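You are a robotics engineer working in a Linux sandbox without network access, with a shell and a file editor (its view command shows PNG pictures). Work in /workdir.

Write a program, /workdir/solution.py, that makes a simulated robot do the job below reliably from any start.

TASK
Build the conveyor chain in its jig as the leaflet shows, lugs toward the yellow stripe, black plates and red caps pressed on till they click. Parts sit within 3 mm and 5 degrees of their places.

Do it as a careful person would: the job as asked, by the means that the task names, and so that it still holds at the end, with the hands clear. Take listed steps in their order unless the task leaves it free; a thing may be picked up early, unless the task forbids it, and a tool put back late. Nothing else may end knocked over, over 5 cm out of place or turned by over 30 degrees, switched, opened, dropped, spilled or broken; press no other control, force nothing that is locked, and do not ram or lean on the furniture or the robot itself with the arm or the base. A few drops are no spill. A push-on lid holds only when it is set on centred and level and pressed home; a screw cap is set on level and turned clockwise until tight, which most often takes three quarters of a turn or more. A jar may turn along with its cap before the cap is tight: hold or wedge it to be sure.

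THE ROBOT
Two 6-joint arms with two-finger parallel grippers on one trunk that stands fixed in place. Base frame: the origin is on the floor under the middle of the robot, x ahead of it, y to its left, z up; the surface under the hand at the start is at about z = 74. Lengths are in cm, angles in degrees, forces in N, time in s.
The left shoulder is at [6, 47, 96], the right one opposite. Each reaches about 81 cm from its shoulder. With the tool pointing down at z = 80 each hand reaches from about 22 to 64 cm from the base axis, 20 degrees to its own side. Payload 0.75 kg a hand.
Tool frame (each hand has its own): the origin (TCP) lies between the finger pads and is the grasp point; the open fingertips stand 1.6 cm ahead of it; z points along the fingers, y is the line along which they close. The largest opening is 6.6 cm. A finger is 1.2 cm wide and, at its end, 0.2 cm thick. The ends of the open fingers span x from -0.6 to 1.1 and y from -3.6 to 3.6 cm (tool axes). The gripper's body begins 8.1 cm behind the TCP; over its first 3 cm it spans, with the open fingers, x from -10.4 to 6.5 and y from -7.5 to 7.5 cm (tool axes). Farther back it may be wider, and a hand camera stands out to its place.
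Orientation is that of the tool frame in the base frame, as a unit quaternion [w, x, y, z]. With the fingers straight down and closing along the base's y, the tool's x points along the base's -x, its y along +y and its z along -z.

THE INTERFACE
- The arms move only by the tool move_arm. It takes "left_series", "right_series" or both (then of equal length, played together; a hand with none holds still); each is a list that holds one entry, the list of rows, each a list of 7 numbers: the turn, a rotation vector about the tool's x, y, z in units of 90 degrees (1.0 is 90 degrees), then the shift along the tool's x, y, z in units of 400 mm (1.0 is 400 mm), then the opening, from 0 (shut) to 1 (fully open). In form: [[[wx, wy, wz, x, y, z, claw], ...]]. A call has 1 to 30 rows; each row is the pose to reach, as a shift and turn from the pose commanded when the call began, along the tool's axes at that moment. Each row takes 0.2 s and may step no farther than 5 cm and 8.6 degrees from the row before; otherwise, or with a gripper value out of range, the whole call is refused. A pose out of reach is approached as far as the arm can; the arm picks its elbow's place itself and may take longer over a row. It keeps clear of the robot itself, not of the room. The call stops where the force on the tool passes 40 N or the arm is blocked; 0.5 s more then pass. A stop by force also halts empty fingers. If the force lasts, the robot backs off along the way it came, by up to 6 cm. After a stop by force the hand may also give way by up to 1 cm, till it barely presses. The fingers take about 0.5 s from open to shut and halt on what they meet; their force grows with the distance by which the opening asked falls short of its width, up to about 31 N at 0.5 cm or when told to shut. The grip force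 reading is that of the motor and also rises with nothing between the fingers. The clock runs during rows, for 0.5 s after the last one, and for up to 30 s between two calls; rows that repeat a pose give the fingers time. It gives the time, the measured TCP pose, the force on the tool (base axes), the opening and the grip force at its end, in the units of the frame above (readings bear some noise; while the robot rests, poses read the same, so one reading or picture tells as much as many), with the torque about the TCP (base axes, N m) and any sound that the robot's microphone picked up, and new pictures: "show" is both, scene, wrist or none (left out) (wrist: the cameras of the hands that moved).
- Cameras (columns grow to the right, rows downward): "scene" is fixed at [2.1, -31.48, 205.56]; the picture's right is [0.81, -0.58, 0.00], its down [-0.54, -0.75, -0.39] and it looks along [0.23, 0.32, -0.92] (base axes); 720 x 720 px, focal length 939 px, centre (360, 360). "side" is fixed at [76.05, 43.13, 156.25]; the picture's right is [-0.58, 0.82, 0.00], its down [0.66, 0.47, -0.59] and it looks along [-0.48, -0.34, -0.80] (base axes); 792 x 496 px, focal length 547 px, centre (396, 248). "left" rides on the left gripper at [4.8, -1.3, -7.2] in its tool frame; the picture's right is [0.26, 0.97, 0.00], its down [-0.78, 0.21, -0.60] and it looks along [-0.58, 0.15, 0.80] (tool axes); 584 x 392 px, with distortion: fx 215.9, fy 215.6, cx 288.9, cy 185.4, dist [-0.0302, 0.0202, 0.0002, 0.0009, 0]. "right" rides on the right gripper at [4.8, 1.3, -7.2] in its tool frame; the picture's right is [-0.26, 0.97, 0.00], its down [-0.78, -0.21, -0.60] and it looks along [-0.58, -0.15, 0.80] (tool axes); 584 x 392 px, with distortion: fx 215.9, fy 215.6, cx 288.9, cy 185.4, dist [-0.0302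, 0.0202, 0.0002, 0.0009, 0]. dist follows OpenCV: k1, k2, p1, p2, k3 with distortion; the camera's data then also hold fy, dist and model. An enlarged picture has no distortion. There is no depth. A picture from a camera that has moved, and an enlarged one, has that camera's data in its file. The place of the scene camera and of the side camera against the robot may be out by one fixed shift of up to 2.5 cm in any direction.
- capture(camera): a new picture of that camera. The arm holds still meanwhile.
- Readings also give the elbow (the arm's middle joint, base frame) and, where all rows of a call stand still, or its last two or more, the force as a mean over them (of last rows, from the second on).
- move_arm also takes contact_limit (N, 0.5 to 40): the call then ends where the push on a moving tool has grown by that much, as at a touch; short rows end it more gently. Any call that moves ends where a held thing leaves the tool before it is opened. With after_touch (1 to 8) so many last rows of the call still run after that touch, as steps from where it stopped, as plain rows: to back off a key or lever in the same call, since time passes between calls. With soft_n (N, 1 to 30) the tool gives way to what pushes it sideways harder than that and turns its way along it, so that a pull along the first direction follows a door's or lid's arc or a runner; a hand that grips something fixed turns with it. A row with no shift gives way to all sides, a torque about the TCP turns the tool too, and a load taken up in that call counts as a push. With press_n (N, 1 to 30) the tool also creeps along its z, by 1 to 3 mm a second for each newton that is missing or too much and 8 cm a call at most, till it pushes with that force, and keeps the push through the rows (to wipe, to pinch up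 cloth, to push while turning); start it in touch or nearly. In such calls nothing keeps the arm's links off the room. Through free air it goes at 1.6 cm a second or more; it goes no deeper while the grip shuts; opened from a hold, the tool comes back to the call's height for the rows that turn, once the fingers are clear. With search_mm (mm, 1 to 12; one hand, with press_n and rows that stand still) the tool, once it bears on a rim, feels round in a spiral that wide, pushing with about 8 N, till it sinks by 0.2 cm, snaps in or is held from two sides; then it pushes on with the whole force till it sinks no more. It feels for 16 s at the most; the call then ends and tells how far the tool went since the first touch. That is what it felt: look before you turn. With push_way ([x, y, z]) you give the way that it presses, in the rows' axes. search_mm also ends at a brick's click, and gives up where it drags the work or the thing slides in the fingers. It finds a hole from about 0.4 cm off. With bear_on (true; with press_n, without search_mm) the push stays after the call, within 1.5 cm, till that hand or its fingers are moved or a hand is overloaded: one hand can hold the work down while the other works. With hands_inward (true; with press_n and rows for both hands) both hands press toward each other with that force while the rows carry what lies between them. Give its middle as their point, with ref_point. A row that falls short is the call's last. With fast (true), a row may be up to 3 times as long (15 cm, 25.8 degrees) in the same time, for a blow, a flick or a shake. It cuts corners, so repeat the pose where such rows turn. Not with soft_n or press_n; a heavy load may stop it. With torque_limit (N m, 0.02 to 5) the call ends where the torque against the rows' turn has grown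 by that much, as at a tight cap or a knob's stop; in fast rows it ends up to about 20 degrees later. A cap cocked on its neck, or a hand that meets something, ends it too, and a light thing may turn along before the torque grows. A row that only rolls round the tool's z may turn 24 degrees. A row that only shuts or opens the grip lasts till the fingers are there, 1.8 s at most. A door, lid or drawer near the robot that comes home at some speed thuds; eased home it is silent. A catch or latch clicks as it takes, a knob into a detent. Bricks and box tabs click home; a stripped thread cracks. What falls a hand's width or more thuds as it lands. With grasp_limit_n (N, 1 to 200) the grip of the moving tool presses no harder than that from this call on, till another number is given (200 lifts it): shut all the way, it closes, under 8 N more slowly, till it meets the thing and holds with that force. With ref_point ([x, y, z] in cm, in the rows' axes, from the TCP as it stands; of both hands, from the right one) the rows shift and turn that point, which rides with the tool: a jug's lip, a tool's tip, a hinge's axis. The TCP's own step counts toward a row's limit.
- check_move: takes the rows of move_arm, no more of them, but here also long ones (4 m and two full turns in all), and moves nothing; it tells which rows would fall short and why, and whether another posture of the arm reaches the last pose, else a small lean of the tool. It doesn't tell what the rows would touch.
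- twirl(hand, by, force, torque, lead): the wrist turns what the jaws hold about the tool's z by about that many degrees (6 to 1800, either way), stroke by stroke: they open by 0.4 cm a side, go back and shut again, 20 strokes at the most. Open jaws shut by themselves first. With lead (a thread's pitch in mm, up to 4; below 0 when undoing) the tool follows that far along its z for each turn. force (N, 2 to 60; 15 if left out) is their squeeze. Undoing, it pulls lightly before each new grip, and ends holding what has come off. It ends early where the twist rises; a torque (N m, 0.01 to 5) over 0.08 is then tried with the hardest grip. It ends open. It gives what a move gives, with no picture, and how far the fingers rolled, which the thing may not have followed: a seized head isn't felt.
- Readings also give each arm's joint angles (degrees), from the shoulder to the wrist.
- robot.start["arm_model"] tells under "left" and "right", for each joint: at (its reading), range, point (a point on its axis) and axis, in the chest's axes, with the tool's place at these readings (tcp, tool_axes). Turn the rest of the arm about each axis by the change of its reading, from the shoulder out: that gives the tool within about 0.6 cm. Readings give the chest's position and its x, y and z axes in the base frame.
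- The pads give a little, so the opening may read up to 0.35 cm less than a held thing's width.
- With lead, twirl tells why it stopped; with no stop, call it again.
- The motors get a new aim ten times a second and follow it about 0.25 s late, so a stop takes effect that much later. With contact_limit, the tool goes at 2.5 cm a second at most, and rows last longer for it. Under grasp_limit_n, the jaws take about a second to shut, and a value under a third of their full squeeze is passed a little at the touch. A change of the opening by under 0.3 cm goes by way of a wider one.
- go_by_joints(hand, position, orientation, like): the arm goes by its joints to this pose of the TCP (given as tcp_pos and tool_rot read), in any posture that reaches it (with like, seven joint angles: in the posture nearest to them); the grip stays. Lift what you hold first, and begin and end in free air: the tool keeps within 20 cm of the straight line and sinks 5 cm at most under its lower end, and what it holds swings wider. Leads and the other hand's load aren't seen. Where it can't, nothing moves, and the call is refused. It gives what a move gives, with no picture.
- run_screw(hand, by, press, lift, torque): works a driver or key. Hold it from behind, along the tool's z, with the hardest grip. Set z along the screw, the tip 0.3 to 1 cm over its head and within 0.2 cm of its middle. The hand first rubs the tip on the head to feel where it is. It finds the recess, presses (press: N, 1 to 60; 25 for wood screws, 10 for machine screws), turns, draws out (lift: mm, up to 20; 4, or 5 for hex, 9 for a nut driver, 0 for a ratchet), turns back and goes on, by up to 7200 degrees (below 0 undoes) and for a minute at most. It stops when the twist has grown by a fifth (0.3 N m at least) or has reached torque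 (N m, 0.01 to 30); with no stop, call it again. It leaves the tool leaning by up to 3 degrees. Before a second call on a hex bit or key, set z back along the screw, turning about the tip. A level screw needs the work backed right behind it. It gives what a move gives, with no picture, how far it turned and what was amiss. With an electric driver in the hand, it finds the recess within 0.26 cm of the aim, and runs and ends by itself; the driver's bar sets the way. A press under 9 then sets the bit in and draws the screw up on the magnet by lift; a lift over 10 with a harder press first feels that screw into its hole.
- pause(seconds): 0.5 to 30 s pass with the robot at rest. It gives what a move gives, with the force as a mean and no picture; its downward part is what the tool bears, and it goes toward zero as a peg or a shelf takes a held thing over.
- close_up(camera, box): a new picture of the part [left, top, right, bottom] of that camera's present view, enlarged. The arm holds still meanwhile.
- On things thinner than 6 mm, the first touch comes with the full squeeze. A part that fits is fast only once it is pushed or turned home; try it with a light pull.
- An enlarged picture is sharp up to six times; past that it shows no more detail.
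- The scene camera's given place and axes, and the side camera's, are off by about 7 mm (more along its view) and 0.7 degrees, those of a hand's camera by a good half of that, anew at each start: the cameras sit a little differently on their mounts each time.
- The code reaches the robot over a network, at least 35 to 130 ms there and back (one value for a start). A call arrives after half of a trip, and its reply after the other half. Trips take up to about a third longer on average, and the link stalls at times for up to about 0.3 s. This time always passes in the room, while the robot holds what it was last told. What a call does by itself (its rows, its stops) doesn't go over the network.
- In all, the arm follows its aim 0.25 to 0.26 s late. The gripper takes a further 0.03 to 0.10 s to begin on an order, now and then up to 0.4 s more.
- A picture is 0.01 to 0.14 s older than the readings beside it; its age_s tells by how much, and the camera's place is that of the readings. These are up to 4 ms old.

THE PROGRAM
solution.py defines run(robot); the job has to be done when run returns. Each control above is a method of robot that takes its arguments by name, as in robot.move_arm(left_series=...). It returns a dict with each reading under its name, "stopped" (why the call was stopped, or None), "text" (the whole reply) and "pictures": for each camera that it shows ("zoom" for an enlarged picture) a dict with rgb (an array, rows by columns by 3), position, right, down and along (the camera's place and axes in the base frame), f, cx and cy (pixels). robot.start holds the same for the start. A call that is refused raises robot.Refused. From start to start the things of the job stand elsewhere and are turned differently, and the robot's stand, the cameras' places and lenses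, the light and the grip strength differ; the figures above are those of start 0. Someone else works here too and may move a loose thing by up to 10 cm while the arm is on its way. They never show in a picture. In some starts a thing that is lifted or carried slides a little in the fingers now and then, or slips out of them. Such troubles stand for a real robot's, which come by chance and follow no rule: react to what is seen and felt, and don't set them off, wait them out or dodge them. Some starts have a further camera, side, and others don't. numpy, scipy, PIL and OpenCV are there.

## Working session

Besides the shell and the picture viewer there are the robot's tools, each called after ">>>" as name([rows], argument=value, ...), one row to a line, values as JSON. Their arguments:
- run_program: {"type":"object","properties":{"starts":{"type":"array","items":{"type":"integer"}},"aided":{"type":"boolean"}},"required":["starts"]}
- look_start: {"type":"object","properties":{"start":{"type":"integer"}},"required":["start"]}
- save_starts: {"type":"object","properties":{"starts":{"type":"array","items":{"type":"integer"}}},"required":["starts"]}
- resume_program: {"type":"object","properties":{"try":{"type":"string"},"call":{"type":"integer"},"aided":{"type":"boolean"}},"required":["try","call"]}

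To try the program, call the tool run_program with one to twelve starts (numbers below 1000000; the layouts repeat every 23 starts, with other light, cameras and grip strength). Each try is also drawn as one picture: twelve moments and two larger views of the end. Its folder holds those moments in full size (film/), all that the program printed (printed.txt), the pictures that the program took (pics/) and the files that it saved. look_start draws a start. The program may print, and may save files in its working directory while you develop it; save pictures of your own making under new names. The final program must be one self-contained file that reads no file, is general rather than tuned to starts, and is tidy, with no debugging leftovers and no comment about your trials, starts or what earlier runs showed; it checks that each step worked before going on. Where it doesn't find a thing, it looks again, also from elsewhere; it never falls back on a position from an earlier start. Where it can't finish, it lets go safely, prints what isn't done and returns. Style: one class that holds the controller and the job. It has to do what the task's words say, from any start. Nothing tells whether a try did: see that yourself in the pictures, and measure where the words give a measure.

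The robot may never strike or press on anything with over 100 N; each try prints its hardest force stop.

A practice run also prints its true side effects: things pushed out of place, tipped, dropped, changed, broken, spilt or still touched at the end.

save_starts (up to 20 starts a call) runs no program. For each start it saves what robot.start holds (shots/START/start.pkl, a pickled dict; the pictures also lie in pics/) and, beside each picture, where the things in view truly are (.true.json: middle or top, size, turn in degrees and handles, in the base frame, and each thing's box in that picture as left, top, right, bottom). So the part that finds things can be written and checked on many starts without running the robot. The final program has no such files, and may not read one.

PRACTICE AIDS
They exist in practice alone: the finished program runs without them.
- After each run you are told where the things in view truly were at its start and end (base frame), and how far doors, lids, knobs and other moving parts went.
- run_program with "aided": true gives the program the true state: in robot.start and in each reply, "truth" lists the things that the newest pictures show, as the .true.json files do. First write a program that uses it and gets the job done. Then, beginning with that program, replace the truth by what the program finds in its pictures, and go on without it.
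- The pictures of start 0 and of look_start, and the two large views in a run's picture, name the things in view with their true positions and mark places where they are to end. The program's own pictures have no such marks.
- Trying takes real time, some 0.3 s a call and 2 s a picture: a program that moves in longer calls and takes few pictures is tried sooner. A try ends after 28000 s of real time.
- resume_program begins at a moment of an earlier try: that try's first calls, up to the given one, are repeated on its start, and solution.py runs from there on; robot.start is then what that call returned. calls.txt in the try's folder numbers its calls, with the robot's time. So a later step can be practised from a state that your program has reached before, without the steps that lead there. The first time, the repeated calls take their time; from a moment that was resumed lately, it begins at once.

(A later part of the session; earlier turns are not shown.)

```bash
cd /workdir; cat src/80*; cat src/75*
```

```text
    # ------------------------------------------------------------ the job

    def reaches(self, arm, tool):
        """Asks the robot whether the hand gets to a pose without meeting the robot's body."""
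        aim = tool_at(arm, joints_for(arm, shifted(tool, -UP * 0.7)))
        if aim[0, 3] - 25 * aim[0, 2] > 32:
            return True
        reply = self.robot.check_move(**{arm.side + "_series": [rows_for(arm, [aim])]})
        return "body" not in reply["text"]

    def approach(self, seat):
        """Chooses a part for a seat and brings a hand over it; gives the plan once the part was seen there."""
        for _ in range(12):
            self.seek(seat.kind)
            parts = self.parts_of(seat.kind)
            on_jig = [part for part in parts
                      if (np.abs(carry(inv(self.jig) @ part.pose, part.kind.corners)) < (16, 3, 30)).all(1).any()]
            plans = [self.plan(part, seat) for part in on_jig or parts]
            plan = min(plans, key=lambda one: one.cost - 0.03 * one.part.pose[1, 3], default=None)
            if plan is None or plan.cost == np.inf:
                break
            dbg('PLAN', seat.kind.name, seat.joints, plan.arm.side, 'cost %.1f' % plan.cost, fmt(plan.part.pose), 'tool', fmt(plan.part.pose @ plan.turn @ plan.grasp.tool @ pose(axes=DOWN)), 'w', plan.grasp.width, plan.opening, plan.seats, plan.goal is not None and fmt(plan.goal))
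            arm, part, before = plan.arm, plan.part, plan.part.pose
            # The grasp counts as missed unless the hand gets over it.
            part.misses.append(before @ plan.turn @ plan.grasp.tool)
            self.travel(arm, shifted(part.misses[-1], UP * 7))
            part.misses.pop()
            self.set_opening(arm, FULL_OPENING)
            if not self.sight(arm, part):
                self.look_for(arm, part)
            elif not self.reaches(arm, part.pose @ plan.turn @ plan.grasp.tool):
                part.misses.append(part.pose @ plan.turn @ plan.grasp.tool)
            elif norm(gap(part.pose, before) * [5, 5, 5, 1, 1, 1]) < 0.9:
                return plan
        return None

    def advance(self, seat):
        """Moves a part into the seat or nearer to it; tells whether there was one to move."""
        plan = self.approach(seat)
        if plan and not plan.opening:
            self.drag(plan)
        elif plan:
            self.pick(plan)
            if plan.seats:
                self.insert(plan.arm, seat, plan.goal_turn)
            elif plan.goal is None:
                self.put_aside(plan.arm)
            else:
                self.set_down(plan.arm, plan.goal @ plan.goal_turn)
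        return plan is not None

    def check_pin_links(self, arm):
        """Makes sure of the pin links that nothing holds down yet, and looks for any that has left its pocket."""
        held_down = {joint for seat in self.built if seat.kind is BUSH_LINK for joint in seat.joints}
        for seat in self.built:
            if held_down.isdisjoint(seat.joints) and not self.shows_from_above(arm, seat):
                self.built = [other for other in self.built if other is not seat]
                self.hunt(arm, seat.kind, (self.jig @ seat.pose)[:2, 3])

    def recover(self, arm, seat):
        """Gets a hand clear after trouble, and leaves, puts down or looks for the part that it had."""
        part, point = arm.held, true_tool(arm)[:3, 3]
        if part:
            place = (inv(self.jig) @ true_tool(arm) @ part.grip)[:3, 3]
            lost, low = arm.width < EMPTY, place[2] - seat.entries[0]
            if norm(place[:2] - seat.pose[:2, 3]) < 1 and (self.clicked or low < (3 if lost else -0.5)):
                self.leave(arm)
            elif lost:
                self.let_go(arm)
        elif arm.opening == 0:
            self.set_opening(arm, arm.width + 0.5)
        self.free(arm)
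        if self.placed or self.unready:
            return
        if arm.held:
            self.put_aside(arm)
        elif part:
            self.look_for(arm, part)
        self.check_trays(arm, point)
        self.check_pin_links(arm)

    def step(self, seat):
        """Does the next thing toward filling a seat; tells whether there is hope of filling it."""
        try:
            if self.troubled:
                for arm in self.arms:
                    if not arm.parked:
                        self.recover(arm, seat)
                self.troubled = False
            elif self.unready:
                self.prepare(self.unready[0])
                del self.unready[0]
            elif self.placed:
                self.check_seat(seat)
            else:
                return self.advance(seat)
        except (RuntimeError, self.robot.Refused) as trouble:
            dbg('TROUBLE', trouble)
            print(f"Recovering: {trouble}.")
            self.troubled = True
        return True

    def prepare(self, arm):
        self.calibrate(arm)
        if not self.leaflet:
            self.find_leaflet(arm)
        self.survey(arm)
        dbg('COUNTS' * (arm is self.arms[0]), [sum(t.kind is k for t in self.loose) for k in KINDS])

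    def finish(self):
        """Puts down whatever is still held, takes the hands away and tells what is not done."""
        for arm in sorted(self.arms * 3, key=lambda one: one.parked):
            try:
                if arm.held:
                    self.put_aside(arm)
                self.park(arm)
            except (RuntimeError, self.robot.Refused):
                arm.held = arm.held if arm.width >= EMPTY else None
                self.free(arm)
        missing = Counter(seat.kind.name for seat in self.open_seats())
        if missing:
            print("Not done. Still to be fitted:", ", ".join(f"{count} x {name}" for name, count in missing.items()))

    def work(self):
        """Fills the seats in the leaflet's order, and gives up after thirty steps that get no further."""
        most = 0
        while self.open_seats() and self.stalls < 30 and self.step(self.open_seats()[0]):
            most, self.stalls = max(most, len(self.built)), 0 if len(self.built) > most else self.stalls + 1
        self.finish()


def run(robot):
    ChainBuilder(robot).work()
    # ------------------------------------------------------------ handling a part

    def reach_down(self, plan):
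        """Lowers the fingers to the part, over which the hand stands."""
        arm, part, grasp = plan.arm, plan.part, plan.grasp
        tool = part.pose @ plan.turn @ grasp.tool
        back = unit(UP - tool[:3, 1] * tool[2, 1])
        top = min(carry(part.pose, part.kind.corners)[:, 2].max() - tool[2, 3] + FINGERTIP, 3) + 0.5
        fingers, around = carry(tool, hand_points(FULL_OPENING, grasp.width)[0][:18]), self.obstacles(part)
        rise = max(top, 1.8)
        while rise < 6 and clearance(fingers + back * rise, around).min() < 0.3:
            rise += 0.5
        self.settle(arm, shifted(tool, back * rise), 0.25)
        if not self.sight(arm, part):
            raise RuntimeError(f"the {part.kind.name} was lost from sight")
        tool = part.pose @ plan.turn @ grasp.tool
        part.misses.append(tool)
        self.set_opening(arm, plan.opening)
        self.settle(arm, shifted(tool, back * max(top, 1.2)), 0.1)
        self.land(arm, shifted(tool, -UP * 0.25 * grasp.flush), True, back)
        if true_tool(arm)[2, 3] > tool[2, 3] + 0.5:
            raise RuntimeError(f"the fingers did not get down to the {part.kind.name}")

    def drag(self, plan):
        """Swings or pulls a plate that cannot be gripped by one of its holes, into the open and toward the arm."""
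        arm, part = plan.arm, plan.part
        self.reach_down(plan)
        pivot, hole = carry(part.pose @ plan.turn, [(x, 0, 0) for x in ENDS])
        moves = [nudged(np.eye(4), np.r_[0, 0, angle, 0, 0, 0], pivot) for angle in (-0.7, -0.3, 0.3, 0.7)]
        moves.append(pose((hole - pivot) * (0.6, 0.6, 0)))
        ways = np.linspace(hole, [carry(move, hole) for move in moves], 6)
        walls = [solid for solid in self.obstacles(part) if solid[1][:, 2].max() > TABLE + SHEET + 0.05]
        costs = norm(ways[-1] - arm.shoulder, axis=1) + 10 * np.exp(-2 * clearance(ways - UP, walls)).sum(0)
        self.move(arm, shifted(true_tool(arm), ways[-1, costs.argmin()] - hole), 0.5, 1.5)
        part.pose, part.misses = moves[costs.argmin()] @ part.pose, []
        self.check_trays(arm, hole)

    def pick(self, plan):
        arm, part, grasp = plan.arm, plan.part, plan.grasp
        self.reach_down(plan)
        before = true_tool(arm)
        self.set_opening(arm, 0)
        if abs(arm.width + 0.15 - grasp.width) > 0.35 or arm.width < 0.03:
            self.set_opening(arm, plan.opening)
            raise RuntimeError(f"the fingers missed the {part.kind.name}")
        part.grip = inv(before) @ part.pose @ plan.turn
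        part.grip[1, 3] = inv(grasp.tool)[1, 3]
        arm.held, part.grasp = part, grasp
        self.move(arm, shifted(before, UP * 2.5))
        self.look_at_held(arm)

    def watch_held(self, arm, picture):
        """Measures how the held part sits in the fingers."""
        part, tool = arm.held, true_tool(arm)
        shape, guess = part.kind.shape, tool @ part.grip
        hiders, tips = solids_at(fingers_shape(arm.width), tool), carry(tool, UP)
        doubt = spread(2 if part.kind.radius > 2 else 1, 0.12)
        found = fit(shape, guess, [picture], doubt, 10, hiders, tips)
        for swing in (0, -10, 10, -20, 20, -35, 35):
            if found.score < 0.55:
                start = nudged(guess, np.r_[tool[:3, 1] * np.radians(swing), 0, 0, 0], tips)
                start = slide(shape, start, picture, 40, hiders, (-8, 0, 8))
                start = fit(shape, start, [picture], doubt * 9, 20, hiders).pose
                found = better(found, fit(shape, start, [picture], doubt, 8, hiders))
        if found.score < 0.4:
            raise RuntimeError(f"the {part.kind.name} was not made out in the fingers")
        part.grip = inv(tool) @ found.pose

    def check_grip(self, arm):
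        """Refuses a grip in which the part has turned or slid too far, less strictly as the work stalls."""
        grip, grasp = arm.held.grip, arm.held.grasp
        lean, twist = np.degrees(np.arccos(-grip[2, 2])), abs(grip[1, 2]) * max(grasp.width, 3)
        slid = carry(inv(grip), UP * FINGERTIP) - carry(grasp.tool, UP * FINGERTIP)
        allowed = (0.22 if grasp.flush else 0.65) + 0.015 * self.stalls
        if lean > 40 or twist > 0.6 or slid[2] > allowed or arm.width < grasp.width - 1:
            raise RuntimeError(f"the {arm.held.kind.name} has slid in the fingers")

    def look_at_held(self, arm):
        self.watch_held(arm, self.look(arm, carry(true_tool(arm) @ arm.held.grip, arm.held.kind.corners), 1.5))

    def let_go(self, arm, slack=0.9):
        part, arm.held = arm.held, None
        part.pose, part.misses = true_tool(arm) @ part.grip, []
        self.set_opening(arm, arm.width + slack)

    def set_down(self, arm, goal):
        """Lowers the held part until it stands on the table and lets go; a plate that is on its edge is laid over."""
        part = arm.held
        on_edge = part.kind is BLACK_PLATE and arm.width < 1
        part.misses.append(goal @ inv(part.grip))
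        self.travel(arm, shifted(goal @ inv(part.grip), UP * 3.5))
        with suppress(RuntimeError):
            self.look_at_held(arm)
        tool = goal @ inv(part.grip)
        if norm(gap(tool, part.misses[-1])[:3]) > 0.2:
            raise RuntimeError(f"the {part.kind.name} has turned in the fingers")
        self.settle(arm, shifted(tool, UP * 1.5), 0.25, 2)
        for rise in (0.7, -0.15):
            self.land(arm, shifted(tool, UP * rise), touches=True)
            if on_edge or true_tool(arm)[2, 3] > tool[2, 3] + rise + 0.3:
                break
        self.let_go(arm, 1.4)
        part.pose = goal
        if on_edge:
            self.follow(arm, [shifted(tool @ pose((0, aside, 0)), UP * 1.4) for aside in (0, 2.2)], 0.5)
        if on_edge or tilt_of(goal) > 8:
            self.look_for(arm, part)

    def put_aside(self, arm):
        """Sets the held part down at a free spot nearby, as level as the hand can."""
        part = arm.held
        spots, near = self.free_spots(part)
        stands = np.array([nearly_level(part, lean) for lean in (25, 32, 39, 46)])
        tools = spots[:, None, None] @ part.kind.turns[:, None] @ stands @ inv(part.grip)
        costs = self.strain(arm, tools) + 0.01 * norm(joints_for(arm, tools) - arm.joints, axis=-1)
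        costs += near[:, None, None] + [0.1 * tilt_of(stand) for stand in stands] + shunned(part, tools)
        best = np.argsort(costs.min((1, 2)))[:40]
        tools, costs = tools[best], costs[best]
        costs += [self.crowding(part, some, [arm.width] * len(stands), 1.4) for some in tools]
        while costs.min() < 50 and not self.reaches(arm, tools[least_at(costs)]):
            costs[least_at(costs)[0]] += 50
        self.set_down(arm, tools[least_at(costs)] @ part.grip)

    def look_at_seat(self, arm, seat, height):
        points = carry(self.jig @ seat.pose, seat.kind.corners)
        return self.look(arm, [points, points + UP * (height - seat.kind.level)], 5.5 - 0.9 * seat.kind.radius)

    def watch_seat(self, arm, seat, height):
        """Looks at a seat and at the part held over it; gives how far the part is below that height."""
        picture = self.look_at_seat(arm, seat, height)
        self.watch_held(arm, picture)
        if not self.locate(arm, picture) and not self.look_at_jig(arm):
            raise RuntimeError("the jig was not made out")
        return height - self.held_height(arm, seat)

    def over_seat(self, arm, seat, turned, height):
        """The pose of the hand at which its part is right over the seat, at a height from the jig's top."""
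        self.check_grip(arm)
        return shifted(self.jig @ seat.pose @ turned @ inv(arm.held.grip), UP * (height - seat.kind.level))

    def line_up(self, arm, seat, turned, height):
        for _ in range(4):
            self.settle(arm, self.over_seat(arm, seat, turned, height), 0.1)
            self.watch_seat(arm, seat, height)
            if norm(gap(self.over_seat(arm, seat, turned, height), true_tool(arm)) * [2, 2, 2, 1, 1, 0.4]) < 0.15:
                return

    def held_height(self, arm, seat):
        """How high over the jig's top the higher end of the held part is."""
        return ends_of(seat, inv(self.jig) @ true_tool(arm) @ arm.held.grip)[:, 2].max()

    def enter(self, arm, seat, turned, entry):
        """Gets the held part over the top of a pin, post or bush, or over a pocket's rim."""
        pocket = seat.kind is PIN_LINK
        dbg('  ', STATE.pop('att', 0))
        for aside in FEELERS:
            goal = self.over_seat(arm, seat, turned, entry - (0.35 if pocket else 0.2))
            # A link that is on its pin already can only swing about it to find the post.
            step = np.r_[0, 0, aside[0] / PITCH, 0, 0, 0] if entry == POST_TOP else np.r_[0, 0, 0, aside]
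            self.land(arm, nudged(goal, step, goal[:3, 3]), touches=True)
            depth = 0
            if not pocket:
                self.bear(arm, 3)
                depth = self.watch_seat(arm, seat, entry)
            if depth < 0.25 and not self.clicked:
                dbg('MORE %.2f' % depth)
                self.rub(arm)
                depth = self.watch_seat(arm, seat, entry)
            dbg('ENTRY', seat.kind.name, seat.joints, entry, STATE.__setitem__('att', STATE.get('att', -1) + 1) or STATE['att'], 'h=%.2f' % (entry - depth), fg(gap(inv(self.jig) @ true_tool(arm) @ arm.held.grip, seat.pose @ turned)), 'click' * self.clicked)
            if self.clicked or depth > (0.1 if pocket else 0.22):
                return
            self.settle(arm, self.over_seat(arm, seat, turned, entry + 0.3), 0.1, 2)
        raise RuntimeError(f"the {seat.kind.name} did not go on")

    def press_home(self, arm, seat):
        """Pushes the held part down until it lies on the one below it, or clicks."""
        kind = seat.kind
        depth = kind.level - self.held_height(arm, seat)
        for push in (5, 9, 12) if kind.clicks else (2, 3, 4):
            self.move(arm, shifted(true_tool(arm), UP * depth), 0.7, push)
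            depth = self.watch_seat(arm, seat, kind.level)
            dbg('PUSH', push, 'h=%.2f' % (kind.level - depth), 'click' * self.clicked)
            if self.clicked if kind.clicks else depth > -0.25:
                break

    def shows(self, arm, seat):
        """Tells whether a picture shows a part at home in the seat."""
        picture = self.look_at_seat(arm, seat, seat.kind.level)
        self.locate(arm, picture, seat)
        shrunk = [(planes + (0, 0, 0, 0.09), corners) for planes, corners in solids_at(self.assembly(), self.jig)]
        found = fit(seat.kind.shape, self.jig @ seat.pose, [picture], spread(0.3, 0.02), 4, self.in_hand(arm) + shrunk)
        dbg('SEATED', seat.kind.name, seat.joints, '%.2f' % found.score, found.count, 'click' * self.clicked)
        return found.count > 50 and found.score > seat.kind.proof

    def leave(self, arm):
        """Lets go of a part in the jig and lifts the hand off it."""
        with suppress(RuntimeError):
            self.move(arm, true_tool(arm))
        self.placed = arm, arm.held
        self.let_go(arm)
        self.move(arm, shifted(true_tool(arm), UP * 3.5))

    def tamp(self, arm, seat, part):
        """Presses a part that is seen on its pins with the shut fingertips; tells whether it bore the push."""
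        part.pose = shifted(self.jig @ seat.pose, UP * 0.2)
        if not (self.look_at_jig(arm) and self.sight(arm, part)):
            return False
        aside = np.abs(ends_of(seat, inv(self.jig @ seat.pose) @ part.pose)) - np.abs(ends_of(seat, np.eye(4)))
        dbg('NOTE tamp', np.abs(aside).max(0))
        if (np.abs(aside) > (0.3, 0.3, 0.7)).any():
            return False
        self.set_opening(arm, 0)
        tool = true_tool(arm)
        tip = carry(tool, (np.clip(-4 * tool[2, 0], -0.45, 0.45), 0, FINGERTIP))
        tool = shifted(tool, carry(self.jig @ seat.pose, UP * seat.kind.height) - tip)
        self.settle(arm, shifted(tool, UP * 1.6), 0.1)
        self.land(arm, tool, touches=True)
        for _ in range(5):
            if not self.clicked:
                self.bear(arm, 4)
        pressing = true_tool(arm)
        self.move(arm, shifted(pressing, UP * 3.5))
        self.set_opening(arm, FULL_OPENING)
        dbg('NOTE tamped %.2f' % (pressing[2, 3] - tool[2, 3]), self.clicked)
        return abs(pressing[2, 3] - tool[2, 3]) < 0.4

    def shows_from_above(self, arm, seat):
        self.hover(arm, (self.jig @ seat.pose)[:2, 3], 11, -40 * arm.sign)
        return self.look_at_jig(arm) and self.shows(arm, seat)

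    def check_seat(self, seat):
        """Counts the part that was left in the jig as built if it is at home; one that should click may need a push."""
        arm, part = self.placed
        self.set_opening(arm, FULL_OPENING)
        home = self.shows(arm, seat)
        if not seat.kind.clicks:
            home = home or self.shows_from_above(arm, seat)
        elif not (home and self.clicked):
            pressed = self.tamp(arm, seat, part)
            home = self.clicked or (pressed and self.shows(arm, seat))
        self.placed, self.clicked = None, False
        if home:
            self.loose = [thing for thing in self.loose if thing is not part]
            self.built.append(seat)

    def insert(self, arm, seat, turned):
        """Lowers the held part into its seat and lets go."""
        self.travel(arm, self.over_seat(arm, seat, turned, seat.entries[0] + 2))
        self.look_at_jig(arm)
        self.watch_seat(arm, seat, seat.entries[0] + 2)
        self.line_up(arm, seat, turned, seat.entries[0] + 0.4)
        self.clicked = False
        for entry in seat.entries:
            if self.held_height(arm, seat) > entry - 0.25:
                self.enter(arm, seat, turned, entry)
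        self.press_home(arm, seat)
        self.leave(arm)
```

```bash
cd /workdir; cat tools/see.py; ls runs/042_start307 runs/042_start307/pics | head -30; ls runs/042_start307/pics | wc -l; W=170 ./lg 042:307 682 822 'xxxx' | cut -c1-190 | head -150
```

```text
# see.py run cols width n n n-m ...  (prefix r: raw)
exec(open('/workdir/tools/lib.py').read())
if os.path.exists('/workdir/tmp/a.jpg'): os.remove('/workdir/tmp/a.jpg')
R=Run(sys.argv[1]);ims=[]
for a in sys.argv[4:]:
    if ':' in a: R=Run(a);continue
    raw=a[0]=='r';a=a.lstrip('r').split('-')
    for n in range(int(a[0]),int(a[-1])+1):
        if n not in R.pics: continue
        p=R.pic(n);im=draw(p,[])
        if not raw:
            for l in R.fits(n):
                if 'dots' in l:
                    for u,k in zip(*l['dots']): cv2.circle(im,tuple(int(round(x*16)) for x in (u+.5)*1.5-.5),16,(0,255,255) if k>.4 else (255,0,255),-1,cv2.LINE_AA,4)
        ims.append(label(im,'%d %s'%(n,p.l['who'].split('<')[0])))
mont(ims,'/workdir/tmp/a.jpg',int(sys.argv[2]),int(sys.argv[3]))
runs/042_start307:
calls.txt
film
film.png
log.pkl
log.txt
pics
printed.txt
solution.py
states.pkl

runs/042_start307/pics:
000_left.json
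000_left.png
000_right.json
000_right.png
000_scene.json
000_scene.png
000_side.json
000_side.png
004_zoom.json
004_zoom.png
007_zoom.json
007_zoom.png
010_zoom.json
010_zoom.png
012_zoom.json
012_zoom.png
015_zoom.json
015_zoom.png
712
[682] fit jig locate<shows<check_seat s=0.80 n=429 (41.33 6.99 76.01 y-88.3 t0.0) <-0.0 0.0 0.0 | -0.01 -0.01 0.01>
[682] fit lug plate shows<check_seat<step s=0.85 n=156 (41.18 12.08 78.41 y-88.4 t0.2) <-0.1 0.2 -0.1 | -0.01 0.00 0.01>
[682] SEATED lug plate [1, 2] 0.85 156.0 
[682] PLAN lug plate [3, 4] left cost 9.5 (32.02 -0.97 74.78 y155.7 t151.6) tool (33.14 1.51 76.06 y-114.3 t21.6) w 2.76 4.359999999999999 False False
[683] l swing<travel<approach 7 (32.91 1.33 83.27 y-114.7 t21.8) lag [ 0.3 0.5 0.5 -0.2 -0.3 0.1] F [-0.1, -0.4, 1.8] w 6.56
[684] fit lug plate sight<approach<advance s=0.30 n=231 (31.98 -1.02 74.43 y153.8 t143.6) <7.1 -3.6 -1.9 | -0.04 -0.05 -0.34>
[684] fit lug plate sight<approach<advance s=0.67 n=231 (32.15 -0.54 74.87 y153.6 t151.1) <-0.6 0.5 2.5 | -0.16 0.21 0.29>
[684] fit lug plate sight<approach<advance s=0.67 n=231 (32.15 -0.54 74.87 y153.6 t151.0) <0.0 -0.0 0.0 | -0.00 0.00 0.00>
[684] fit lug plate sight<approach<advance s=0.68 n=231 (32.15 -0.55 74.86 y153.7 t151.0) <1.9 6.5 -3.1 | 0.01 0.12 0.32>
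[684] fit lug plate sight<approach<advance s=0.67 n=231 (32.15 -0.54 74.87 y153.6 t151.0) <0.0 0.1 -0.1 | 0.00 0.00 0.00>
[684] fit lug plate sight<approach<advance s=0.26 n=231 (32.01 -0.65 74.21 y155.1 t149.1) <-0.8 -2.0 0.5 | -0.05 -0.14 -0.24>
[684] fit lug plate sight<approach<advance s=0.26 n=231 (31.99 -0.71 74.13 y155.2 t149.5) <-0.4 -0.0 0.2 | -0.03 -0.06 -0.09>
[684] fit lug plate sight<approach<advance s=0.19 n=226 (32.32 -0.79 73.91 y149.4 t145.7) <3.4 3.8 -2.3 | 0.07 -0.37 -0.45>
[684] fit lug plate sight<approach<advance s=0.20 n=226 (32.31 -0.81 73.87 y149.0 t148.8) <-1.7 2.6 -0.9 | -0.01 -0.02 -0.04>
[684] fit lug plate sight<approach<advance s=0.21 n=230 (31.97 -0.84 73.65 y156.6 t144.9) <-0.2 -2.1 -3.2 | -0.20 -0.50 -0.67>
[684] fit lug plate sight<approach<advance s=0.22 n=230 (31.95 -0.91 73.53 y156.9 t144.7) <0.2 -0.4 0.2 | -0.03 -0.07 -0.12>
[684] fit lug plate sight<approach<advance s=0.29 n=231 (32.24 -0.56 73.63 y154.1 t134.3) <1.1 -2.3 3.1 | -0.11 -0.33 -0.60>
[684] fit lug plate sight<approach<advance s=0.31 n=226 (32.24 -0.68 73.48 y155.4 t135.1) <-1.5 -1.3 1.3 | -0.00 -0.13 -0.15>
[684] fit lug plate sight<approach<advance s=0.67 n=231 (32.15 -0.54 74.87 y153.6 t151.1) <10.3 -5.0 -2.2 | 0.02 0.18 0.28>
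[684] fit lug plate sight<approach<advance s=0.67 n=231 (32.15 -0.54 74.87 y153.6 t151.0) <0.0 -0.1 0.0 | 0.00 0.00 -0.00>
[684] fit lug plate sight<approach<advance s=0.55 n=227 (32.15 -0.54 74.87 y-26.4 t151.3) <-0.2 0.3 -0.1 | 0.00 0.00 0.00>
[685] l land<settle<reach_down 7 (33.24 1.70 78.11 y-116.5 t21.2) lag [ 0.4 0. 1. -0.3 -0.8 0.4] F [0.2, -0.8, 2.6] w 6.56
[685] miss <0.1 -0.1 0.1 | 0.10 0.19 -0.08> elbow 76
[686] fit lug plate sight<reach_down<pick s=0.61 n=231 (32.17 -0.54 74.86 y153.9 t151.3) <-0.3 0.0 0.2 | 0.02 0.01 -0.01>
[686] fit lug plate sight<reach_down<pick s=0.57 n=230 (32.15 -0.56 74.83 y153.2 t151.4) <-0.1 0.8 -0.7 | -0.08 -0.00 -0.03>
[686] fit lug plate sight<reach_down<pick s=0.60 n=231 (32.17 -0.54 74.86 y153.9 t151.3) <-0.1 -0.6 0.7 | 0.02 0.03 0.03>
[686] fit lug plate sight<reach_down<pick s=0.27 n=231 (32.05 -0.67 74.36 y151.6 t146.7) <4.7 2.7 -2.9 | -0.19 -0.27 -0.33>
[686] fit lug plate sight<reach_down<pick s=0.28 n=231 (31.97 -0.74 74.30 y150.8 t147.4) <0.1 1.5 -0.8 | -0.08 -0.06 -0.07>
[686] fit lug plate sight<reach_down<pick s=0.37 n=230 (31.92 -0.77 74.40 y150.3 t150.1) <-1.3 -0.9 -1.9 | -0.17 -0.40 -0.30>
[686] fit lug plate sight<reach_down<pick s=0.37 n=227 (31.92 -0.77 74.42 y148.4 t150.2) <0.3 1.5 -1.8 | 0.00 0.00 0.02>
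[686] fit lug plate sight<reach_down<pick s=0.19 n=223 (32.44 -0.47 74.24 y153.3 t139.3) <7.4 0.5 4.3 | -0.13 -0.21 -0.20>
[686] fit lug plate sight<reach_down<pick s=0.27 n=223 (32.41 -0.43 74.16 y150.9 t135.9) <5.0 0.7 -1.7 | -0.04 0.04 -0.09>
[686] fit lug plate sight<reach_down<pick s=0.19 n=230 (32.02 -0.93 73.88 y158.8 t142.9) <1.6 -6.0 0.4 | -0.24 -0.68 -0.63>
[686] fit lug plate sight<reach_down<pick s=0.20 n=231 (32.00 -1.06 73.73 y159.7 t143.4) <-0.7 -1.1 0.9 | -0.02 -0.14 -0.15>
[686] fit lug plate sight<reach_down<pick s=0.33 n=182 (32.03 -1.06 73.35 y152.1 t133.8) <3.1 0.9 -2.3 | -0.48 -0.87 -1.04>
[686] fit lug plate sight<reach_down<pick s=0.34 n=182 (32.02 -1.12 73.29 y153.6 t133.9) <-0.8 -1.5 1.5 | -0.01 -0.06 -0.06>
[686] fit lug plate sight<reach_down<pick s=0.60 n=231 (32.17 -0.54 74.86 y153.6 t151.4) <11.1 -5.2 -0.0 | 0.03 0.11 -0.12>
[686] fit lug plate sight<reach_down<pick s=0.60 n=231 (32.17 -0.54 74.86 y153.9 t151.3) <0.0 -0.2 0.3 | -0.00 0.00 -0.00>
[686] fit lug plate sight<reach_down<pick s=0.46 n=243 (32.18 -0.53 74.87 y-26.5 t151.1) <0.3 0.2 -0.3 | 0.01 0.01 0.01>
[687] l set_opening<reach_down<pick 1 (33.02 1.92 77.87 y-116.3 t21.2) lag [ 0.4 0.1 0.3 -0.1 -0.5 0.2] F [-3.4, 2.5, 1.2] w 4.36
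[688] l land<settle<reach_down 7 (33.24 1.91 78.02 y-116.5 t21.5) lag [ 0.4 0.4 0.3 -0.1 -0.1 -0. ] F [0.5, -0.8, 2.4] w 4.36
[688] miss <0.3 0.3 0.1 | 0.12 -0.00 -0.02> elbow 77
[689] l land<settle<reach_down 7 (33.33 1.88 77.95 y-116.2 t21.4) lag [ 0.4 0.1 0.7 -0.1 -0.4 0.1] F [0.5, -1.1, 2.7] w 4.36
[689] miss <0.1 -0.0 -0.0 | 0.03 0.04 0.06> elbow 76
[690] l land<reach_down<pick 9 (33.51 2.04 76.14 y-116.3 t21.4) lag [ 0.1 0.1 0.7 -0.1 -0.5 -0.2] F [-0.6, 0.6, 2.1] w 4.36
[690] miss <0.1 -0.0 0.0 | -0.14 -0.13 0.02> elbow 76
[691] l set_opening<pick<advance 1 (33.51 2.05 76.11 y-116.1 t21.4) lag [ 0.1 0.1 0.8 -0.1 -0.7 -0.1] F [-2.3, 2.3, 3.2] w 2.72
[692] l move<pick<advance 3 (33.59 2.16 78.63 y-116.3 t21.1) lag [ 0.1 -1.6 0.3 0. -0.1 -0.3] F [1.8, -2.1, -4.9] w 2.72
[693] fit lug plate watch_held<look_at_held<pick s=0.62 n=87 (32.16 -0.55 77.18 y153.9 t150.0) <0.8 -0.7 0.2 | -0.07 -0.24 -0.19>
[694] l swing<travel<set_down 14 (32.42 30.32 82.32 y-89.6 t45.3) lag [ 0.3 0.2 1.2 0.7 -0.7 -0.7] F [0.0, -0.9, 0.8] w 2.72
[695] fit lug plate watch_held<look_at_held<set_down s=0.60 n=87 (32.47 30.59 78.53 y-179.7 t82.0) <1.6 -0.5 0.1 | 0.03 0.10 -0.28>
[696] l land<settle<set_down 6 (32.14 30.52 80.34 y-90.7 t43.7) lag [ 0.5 0.1 0.9 0.3 -0.3 -0.2] F [0.2, -1.1, 1.2] w 2.72
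[696] miss <0.7 -0.4 0.1 | 0.15 0.35 0.11> elbow 100
[697] l land<settle<set_down 7 (32.25 30.85 80.46 y-90.2 t44.3) lag [ 0.4 0.2 0.9 0.4 -0.4 -0.2] F [0.5, -1.1, 1.8] w 2.72
[697] miss <0.1 -0.1 -0.2 | 0.05 0.01 -0.01> elbow 100
[698] l land<set_down<put_aside 9 (32.22 30.82 79.67 y-90.2 t44.4) lag [ 0.5 0.2 0.9 0.4 -0.5 -0.1] F [0.7, -0.8, 1.0] w 2.72
[698] miss <0.0 -0.1 -0.1 | 0.07 0.05 -0.02> elbow 100
[699] l land<set_down<put_aside 9 (32.24 30.80 78.75 y-90.2 t44.2) lag [ 0.4 0.1 0.9 0.5 -0.3 -0.2] F [0.8, -1.4, 1.6] w 2.72
[699] miss <0.2 -0.1 -0.1 | 0.05 0.07 0.05> elbow 100
[700] l set_opening<let_go<set_down 1 (32.20 30.90 78.66 y-90.4 t44.2) lag [ 0.4 0.1 0.7 0.4 0. -0.2] F [0.2, -1.0, 0.7] w 4.12
[701] l swing<travel<hover 16 (29.26 29.65 106.25 y0.1 t3.4) lag [ 0.3 -0.9 -0.3 0.3 0.1 -0.1] F [0.7, -0.6, -2.8] w 4.12
[702] l set_opening<hover<hunt 1 (29.29 29.60 106.38 y0.1 t3.3) lag [ 0.3 -0.8 -0.1 0.4 0. -0. ] F [0.2, -0.2, -2.9] w 6.6
[704] l swing<travel<hover 6 (41.89 35.09 88.83 y-0.0 t0.7) lag [ 0.1 0.2 0.2 0.7 -0.4 -0.2] F [0.4, 0.1, 2.2] w 6.6
[706] l swing<travel<hover 3 (42.07 44.88 88.68 y-0.0 t1.0) lag [ 0.2 -1.5 0.3 1.1 0. -0.3] F [6.4, 0.2, -1.9] w 6.6
[707] fit lug plate fit_in_both<examine<<genexpr> s=0.77 n=131 (44.21 42.93 73.31 y115.4 t116.2) <0.9 3.0 0.7 | 1.37 0.86 -2.74>
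[707] fit lug plate fit_in_both<examine<<genexpr> s=0.32 n=375 (43.54 41.52 76.53 y121.5 t115.8) <2.3 4.7 2.9 | 0.15 -0.34 0.54>
[707] fit lug plate fit_in_both<examine<<genexpr> s=0.36 n=384 (43.50 42.12 75.46 y132.3 t115.9) <9.4 16.8 9.3 | -0.10 -0.01 0.14>
[707] fit lug plate fit_in_both<examine<<genexpr> s=0.34 n=383 (43.53 42.63 74.54 y124.4 t116.2) <4.5 7.8 4.5 | -0.26 0.24 -0.12>
[707] fit lug plate fit_in_both<examine<<genexpr> s=0.32 n=370 (43.50 42.84 74.20 y118.7 t116.1) <1.5 2.6 1.4 | -0.50 0.18 0.21>
[707] fit lug plate fit_in_both<examine<<genexpr> s=0.35 n=377 (44.16 42.65 73.85 y123.6 t116.1) <4.1 7.1 4.0 | -0.05 -0.28 0.54>
[707] fit lug plate fit_in_both<examine<<genexpr> s=0.37 n=383 (44.03 43.18 73.04 y124.8 t115.9) <4.5 8.4 4.4 | -0.38 -0.02 0.39>
[707] fit lug plate fit_in_both<examine<<genexpr> s=0.36 n=386 (44.01 43.48 72.54 y110.9 t116.2) <-1.8 -3.1 -1.9 | -0.60 0.01 0.56>
[707] fit lug plate fit_in_both<examine<<genexpr> s=0.36 n=385 (44.44 43.49 72.10 y113.0 t116.3) <-0.9 -1.7 -0.9 | -0.38 -0.25 0.79>
[707] fit lug plate fit_in_both<examine<<genexpr> s=0.33 n=379 (44.43 43.93 71.33 y110.4 t116.4) <-1.8 -3.6 -1.8 | -0.59 -0.08 0.70>
[707] fit lug plate fit_in_both<examine<<genexpr> s=0.36 n=380 (43.87 43.12 73.32 y128.6 t116.3) <2.8 3.8 2.7 | -0.16 -0.06 0.28>
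[707] fit lug plate fit_in_both<examine<<genexpr> s=0.79 n=134 (43.89 43.12 73.30 y128.6 t116.3) <0.0 0.0 -0.0 | 0.01 0.01 -0.02>
[707] fit lug plate fit_in_both<examine<<genexpr> s=0.13 n=243 (43.88 43.10 73.33 y128.6 t116.4) <0.1 -0.1 0.1 | 0.00 -0.02 0.00>
[707] try 0.79 0.13 134.0 243.0 (43.89 43.12 73.30 y128.6 t116.3)
[707] fit lug plate fit_in_both<examine<<genexpr> s=0.56 n=116 (36.81 36.91 77.87 y-42.6 t81.5) <-1.1 4.2 7.6 | -1.97 0.26 4.18>
[707] fit lug plate fit_in_both<examine<<genexpr> s=0.26 n=191 (37.36 36.09 80.59 y-43.0 t81.5) <-0.6 -1.0 -0.0 | 0.51 -0.29 -0.23>
[707] fit lug plate fit_in_both<examine<<genexpr> s=0.32 n=204 (37.07 36.33 80.14 y-41.9 t81.5) <0.5 0.9 0.5 | 0.23 -0.18 0.06>
[707] fit lug plate fit_in_both<examine<<genexpr> s=0.32 n=210 (36.67 36.68 79.48 y-38.9 t81.6) <4.4 7.6 1.7 | -0.16 0.04 0.13>
[707] fit lug plate fit_in_both<examine<<genexpr> s=0.42 n=285 (36.32 37.01 78.74 y-40.7 t81.7) <1.5 2.9 0.8 | -0.49 0.24 0.13>
[707] fit lug plate fit_in_both<examine<<genexpr> s=0.38 n=312 (36.53 37.04 77.90 y-44.9 t81.7) <-3.2 -4.9 -0.5 | -0.28 0.13 0.03>
[707] fit lug plate fit_in_both<examine<<genexpr> s=0.34 n=353 (36.84 37.02 76.99 y-41.6 t81.9) <0.4 1.3 0.2 | 0.04 -0.02 -0.14>
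[707] fit lug plate fit_in_both<examine<<genexpr> s=0.34 n=334 (36.71 37.21 76.24 y-40.0 t81.7) <2.6 4.8 1.1 | -0.08 0.04 -0.15>
[707] fit lug plate fit_in_both<examine<<genexpr> s=0.35 n=302 (36.65 37.40 75.32 y-41.7 t81.7) <0.3 0.9 0.4 | -0.12 0.10 -0.34>
[707] fit lug plate fit_in_both<examine<<genexpr> s=0.36 n=349 (36.94 37.37 74.54 y-43.2 t81.7) <-1.3 -1.8 -0.1 | 0.17 -0.07 -0.37>
[707] fit lug plate fit_in_both<examine<<genexpr> s=0.32 n=171 (35.89 37.20 79.07 y-38.3 t81.6) <3.4 5.6 1.4 | -0.43 0.18 0.33>
[707] fit lug plate fit_in_both<examine<<genexpr> s=0.51 n=95 (35.92 37.18 79.07 y-38.4 t81.6) <0.0 0.0 -0.1 | 0.02 -0.01 0.00>
[707] fit lug plate fit_in_both<examine<<genexpr> s=0.11 n=69 (35.77 37.10 79.09 y-38.3 t81.6) <-0.0 0.0 -0.1 | -0.12 -0.10 0.02>
[707] try 0.51 0.11 95.0 69.0 (35.92 37.18 79.07 y-38.4 t81.6)
[707] fit lug plate fit_in_both<examine<<genexpr> s=0.44 n=243 (42.86 42.06 75.67 y-74.1 t67.3) <3.5 -14.1 4.3 | 0.00 -0.03 -0.39>
[707] fit lug plate fit_in_both<examine<<genexpr> s=0.47 n=421 (42.22 40.85 78.20 y-80.3 t64.2) <1.7 -3.1 -0.6 | 0.11 -0.12 -0.16>
[707] fit lug plate fit_in_both<examine<<genexpr> s=0.24 n=324 (42.72 41.07 77.23 y-68.7 t64.6) <5.2 3.5 2.9 | 0.42 -0.16 -0.46>
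[707] fit lug plate fit_in_both<examine<<genexpr> s=0.27 n=342 (42.87 41.68 75.96 y-67.5 t63.2) <7.4 4.4 4.1 | 0.38 0.17 -1.06>
[707] fit lug plate fit_in_both<examine<<genexpr> s=0.27 n=345 (42.84 41.70 75.95 y-67.8 t63.1) <7.3 4.2 4.1 | 0.17 -0.08 -0.39>
[707] fit lug plate fit_in_both<examine<<genexpr> s=0.31 n=344 (43.03 42.28 74.69 y-63.7 t64.3) <8.2 7.9 4.4 | 0.18 0.23 -0.98>
[707] fit lug plate fit_in_both<examine<<genexpr> s=0.33 n=348 (43.14 42.64 73.99 y-68.1 t63.9) <6.5 4.3 3.1 | 0.09 0.31 -1.01>
[707] fit lug plate fit_in_both<examine<<genexpr> s=0.35 n=353 (43.22 42.72 73.76 y-74.5 t63.9) <4.1 0.2 0.9 | -0.01 0.11 -0.56>
[707] fit lug plate fit_in_both<examine<<genexpr> s=0.35 n=351 (43.47 43.19 72.70 y-68.7 t63.8) <6.3 3.8 3.1 | 0.06 0.31 -0.95>
[707] fit lug plate fit_in_both<examine<<genexpr> s=0.35 n=350 (43.61 43.21 72.50 y-72.8 t63.9) <4.7 1.2 1.6 | 0.02 0.06 -0.47>
[707] fit lug plate fit_in_both<examine<<genexpr> s=0.47 n=420 (42.31 40.83 78.15 y-77.0 t64.2) <1.0 1.7 1.0 | 0.09 -0.02 -0.05>
[707] fit lug plate fit_in_both<examine<<genexpr> s=0.73 n=246 (42.33 40.82 78.14 y-77.1 t64.2) <0.0 -0.0 -0.0 | 0.01 -0.01 -0.00>
[707] fit lug plate fit_in_both<examine<<genexpr> s=0.10 n=172 (42.29 40.83 78.13 y-76.9 t64.3) <-0.1 -0.0 0.1 | -0.02 0.00 -0.01>
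[707] try 0.73 0.10 246.0 172.51915575975414 (42.33 40.82 78.14 y-77.1 t64.2)
[707] fit lug plate fit_in_both<examine<<genexpr> s=0.77 n=131 (43.72 42.81 73.10 y-62.2 t63.8) <2.0 5.1 1.7 | 1.07 1.05 -2.77>
[707] fit lug plate fit_in_both<examine<<genexpr> s=0.26 n=462 (42.99 41.78 75.20 y-54.8 t71.2) <-0.1 13.0 -3.2 | 0.03 0.03 -0.60>
[707] fit lug plate fit_in_both<examine<<genexpr> s=0.42 n=462 (43.42 41.74 75.33 y-48.5 t63.8) <7.8 13.3 8.1 | 0.26 -0.26 0.20>
[707] fit lug plate fit_in_both<examine<<genexpr> s=0.36 n=359 (43.33 42.40 74.20 y-57.3 t64.0) <2.4 4.5 2.3 | -0.01 0.13 -0.25>
[707] fit lug plate fit_in_both<examine<<genexpr> s=0.35 n=359 (43.26 42.53 74.05 y-59.8 t64.1) <1.1 2.3 0.9 | -0.27 -0.01 0.27>
[707] fit lug plate fit_in_both<examine<<genexpr> s=0.37 n=356 (43.66 42.79 73.20 y-51.7 t63.8) <6.0 10.1 5.8 | -0.07 -0.02 0.10>
[707] fit lug plate fit_in_both<examine<<genexpr> s=0.37 n=360 (43.61 43.03 72.84 y-57.7 t63.9) <2.3 4.0 2.2 | -0.31 -0.05 0.41>
[707] fit lug plate fit_in_both<examine<<genexpr> s=0.36 n=346 (43.55 43.24 72.52 y-63.2 t64.0) <-0.6 -0.7 -0.6 | -0.55 -0.10 0.76>
[707] fit lug plate fit_in_both<examine<<genexpr> s=0.37 n=350 (43.66 43.51 71.93 y-70.4 t63.8) <-3.4 -6.0 -3.4 | -0.64 -0.09 0.86>
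[707] fit lug plate fit_in_both<examine<<genexpr> s=0.36 n=356 (43.68 43.82 71.38 y-65.4 t63.6) <-1.3 -2.6 -1.2 | -0.80 -0.05 0.97>
[707] fit lug plate fit_in_both<examine<<genexpr> s=0.36 n=348 (43.53 41.67 75.27 y-47.3 t64.6) <0.6 2.7 0.2 | 0.11 -0.08 -0.06>
[707] fit lug plate fit_in_both<examine<<genexpr> s=0.78 n=243 (43.56 41.71 75.24 y-47.1 t64.0) <0.4 -0.5 0.6 | 0.03 0.05 -0.03>
[707] fit lug plate fit_in_both<examine<<genexpr> s=0.17 n=212 (43.55 41.65 75.28 y-47.3 t64.7) <-0.0 0.0 -0.0 | 0.02 -0.01 0.01>
[707] try 0.78 0.17 243.0 212.0 (43.56 41.71 75.24 y-47.1 t64.0)
[707] fit lug plate fit_in_both<examine<<genexpr> s=0.70 n=136 (43.35 42.76 74.50 y119.1 t116.2) <0.1 7.6 1.8 | 1.20 1.75 -4.19>
[707] fit lug plate fit_in_both<examine<<genexpr> s=0.28 n=369 (42.72 41.96 76.61 y125.4 t116.4) <3.2 5.2 3.8 | 0.13 0.32 -0.56>
[707] fit lug plate fit_in_both<examine<<genexpr> s=0.32 n=379 (43.25 41.68 76.53 y122.8 t115.9) <1.3 2.8 2.0 | 0.47 -0.24 0.03>
[707] fit lug plate fit_in_both<examine<<genexpr> s=0.31 n=383 (42.93 42.25 75.81 y124.6 t115.6) <2.4 5.2 2.5 | -0.04 0.05 -0.03>
[707] fit lug plate fit_in_both<examine<<genexpr> s=0.36 n=386 (43.07 42.36 75.48 y132.2 t115.9) <7.6 13.7 7.6 | -0.08 -0.12 0.31>
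[707] fit lug plate fit_in_both<examine<<genexpr> s=0.33 n=377 (43.07 42.91 74.51 y123.9 t116.3) <2.5 4.2 2.6 | -0.27 0.16 0.01>
[707] fit lug plate fit_in_both<examine<<genexpr> s=0.33 n=378 (43.26 43.13 73.95 y121.5 t116.5) <1.5 1.9 1.5 | -0.28 0.09 0.12>
[707] fit lug plate fit_in_both<examine<<genexpr> s=0.35 n=377 (43.60 43.35 73.18 y126.9 t116.0) <4.2 7.5 4.1 | -0.12 0.04 0.02>
[707] fit lug plate fit_in_both<examine<<genexpr> s=0.36 n=381 (43.42 43.60 72.92 y124.0 t115.9) <2.5 4.6 2.3 | -0.49 0.01 0.44>
[707] fit lug plate fit_in_both<examine<<genexpr> s=0.36 n=379 (43.72 43.86 72.17 y112.0 t116.3) <-3.0 -5.5 -3.0 | -0.38 -0.01 0.36>
[707] fit lug plate fit_in_both<examine<<genexpr> s=0.35 n=375 (43.43 43.98 72.25 y116.1 t116.1) <1.6 3.1 1.5 | -0.30 0.12 0.08>
[707] fit lug plate fit_in_both<examine<<genexpr> s=0.82 n=138 (43.44 43.98 72.24 y116.1 t116.1) <0.0 -0.0 0.0 | 0.01 0.00 -0.01>
[707] fit lug plate fit_in_both<examine<<genexpr> s=0.11 n=246 (43.33 43.82 72.22 y115.9 t116.1) <0.0 0.0 -0.1 | -0.09 -0.16 -0.03>
[707] try 0.82 0.11 138.0 246.0 (43.44 43.98 72.24 y116.1 t116.1)
[707] fit lug plate fit_in_both<examine<<genexpr> s=0.49 n=246 (43.30 39.36 79.96 y-175.8 t117.7) <-3.8 -2.3 4.0 | -0.83 -0.30 1.36>
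[707] fit lug plate fit_in_both<examine<<genexpr> s=0.30 n=263 (42.12 38.56 82.65 y-172.5 t116.6) <0.1 2.1 2.9 | -0.18 0.13 0.02>
[707] fit lug plate fit_in_both<examine<<genexpr> s=0.35 n=378 (42.57 38.74 81.86 y-176.4 t117.0) <-1.1 -0.4 0.7 | 0.02 0.07 -0.10>
[707] fit lug plate fit_in_both<examine<<genexpr> s=0.32 n=373 (43.19 38.35 81.95 y168.8 t120.0) <-9.5 -17.8 -7.9 | 0.39 -0.55 0.66>
[707] fit lug plate fit_in_both<examine<<genexpr> s=0.34 n=378 (43.13 39.40 80.07 y179.4 t118.4) <-2.2 -4.2 -2.1 | 0.08 0.27 -0.56>
[707] fit lug plate fit_in_both<examine<<genexpr> s=0.35 n=377 (43.35 39.22 80.16 y-173.3 t117.4) <1.0 1.8 1.0 | 0.05 -0.14 0.20>
[707] fit lug plate fit_in_both<examine<<genexpr> s=0.33 n=395 (43.72 39.81 78.70 y-175.2 t118.1) <0.7 0.3 -0.3 | 0.18 0.21 -0.59>
[707] fit lug plate fit_in_both<examine<<genexpr> s=0.31 n=407 (43.89 39.96 78.25 y-176.5 t118.3) <0.3 -0.6 -1.1 | 0.09 0.13 -0.37>
[707] fit lug plate fit_in_both<examine<<genexpr> s=0.30 n=425 (44.28 39.98 77.79 y-178.2 t118.4) <-0.1 -1.3 -2.1 | 0.24 -0.09 -0.16>
[707] fit lug plate fit_in_both<examine<<genexpr> s=0.31 n=425 (43.72 40.30 77.83 y175.8 t119.5) <-3.2 -7.2 -5.0 | -0.58 0.00 0.54>
[707] fit lug plate fit_in_both<examine<<genexpr> s=0.35 n=378 (43.50 39.14 80.14 y-172.3 t117.3) <0.3 0.7 0.5 | 0.15 -0.08 -0.02>
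[707] fit lug plate fit_in_both<examine<<genexpr> s=0.51 n=246 (43.47 39.15 80.14 y-172.2 t117.3) <0.0 0.1 0.0 | -0.02 0.01 0.00>
[707] fit lug plate fit_in_both<examine<<genexpr> s=0.06 n=134 (43.51 39.14 80.15 y-172.3 t117.3) <-0.0 -0.0 0.0 | 0.01 -0.00 0.01>
[707] try 0.51 0.06 246.0 134.6279251246596 (43.47 39.15 80.14 y-172.2 t117.3)
[707] fit lug plate fit_in_both<examine<<genexpr> s=0.28 n=246 (43.04 39.77 78.87 y4.4 t68.9) <8.8 2.3 -6.2 | 0.01 -0.37 0.32>
[707] fit lug plate fit_in_both<examine<<genexpr> s=0.22 n=385 (42.11 38.79 81.59 y5.1 t66.7) <1.5 -1.7 -1.5 | -0.02 -0.03 0.02>
```

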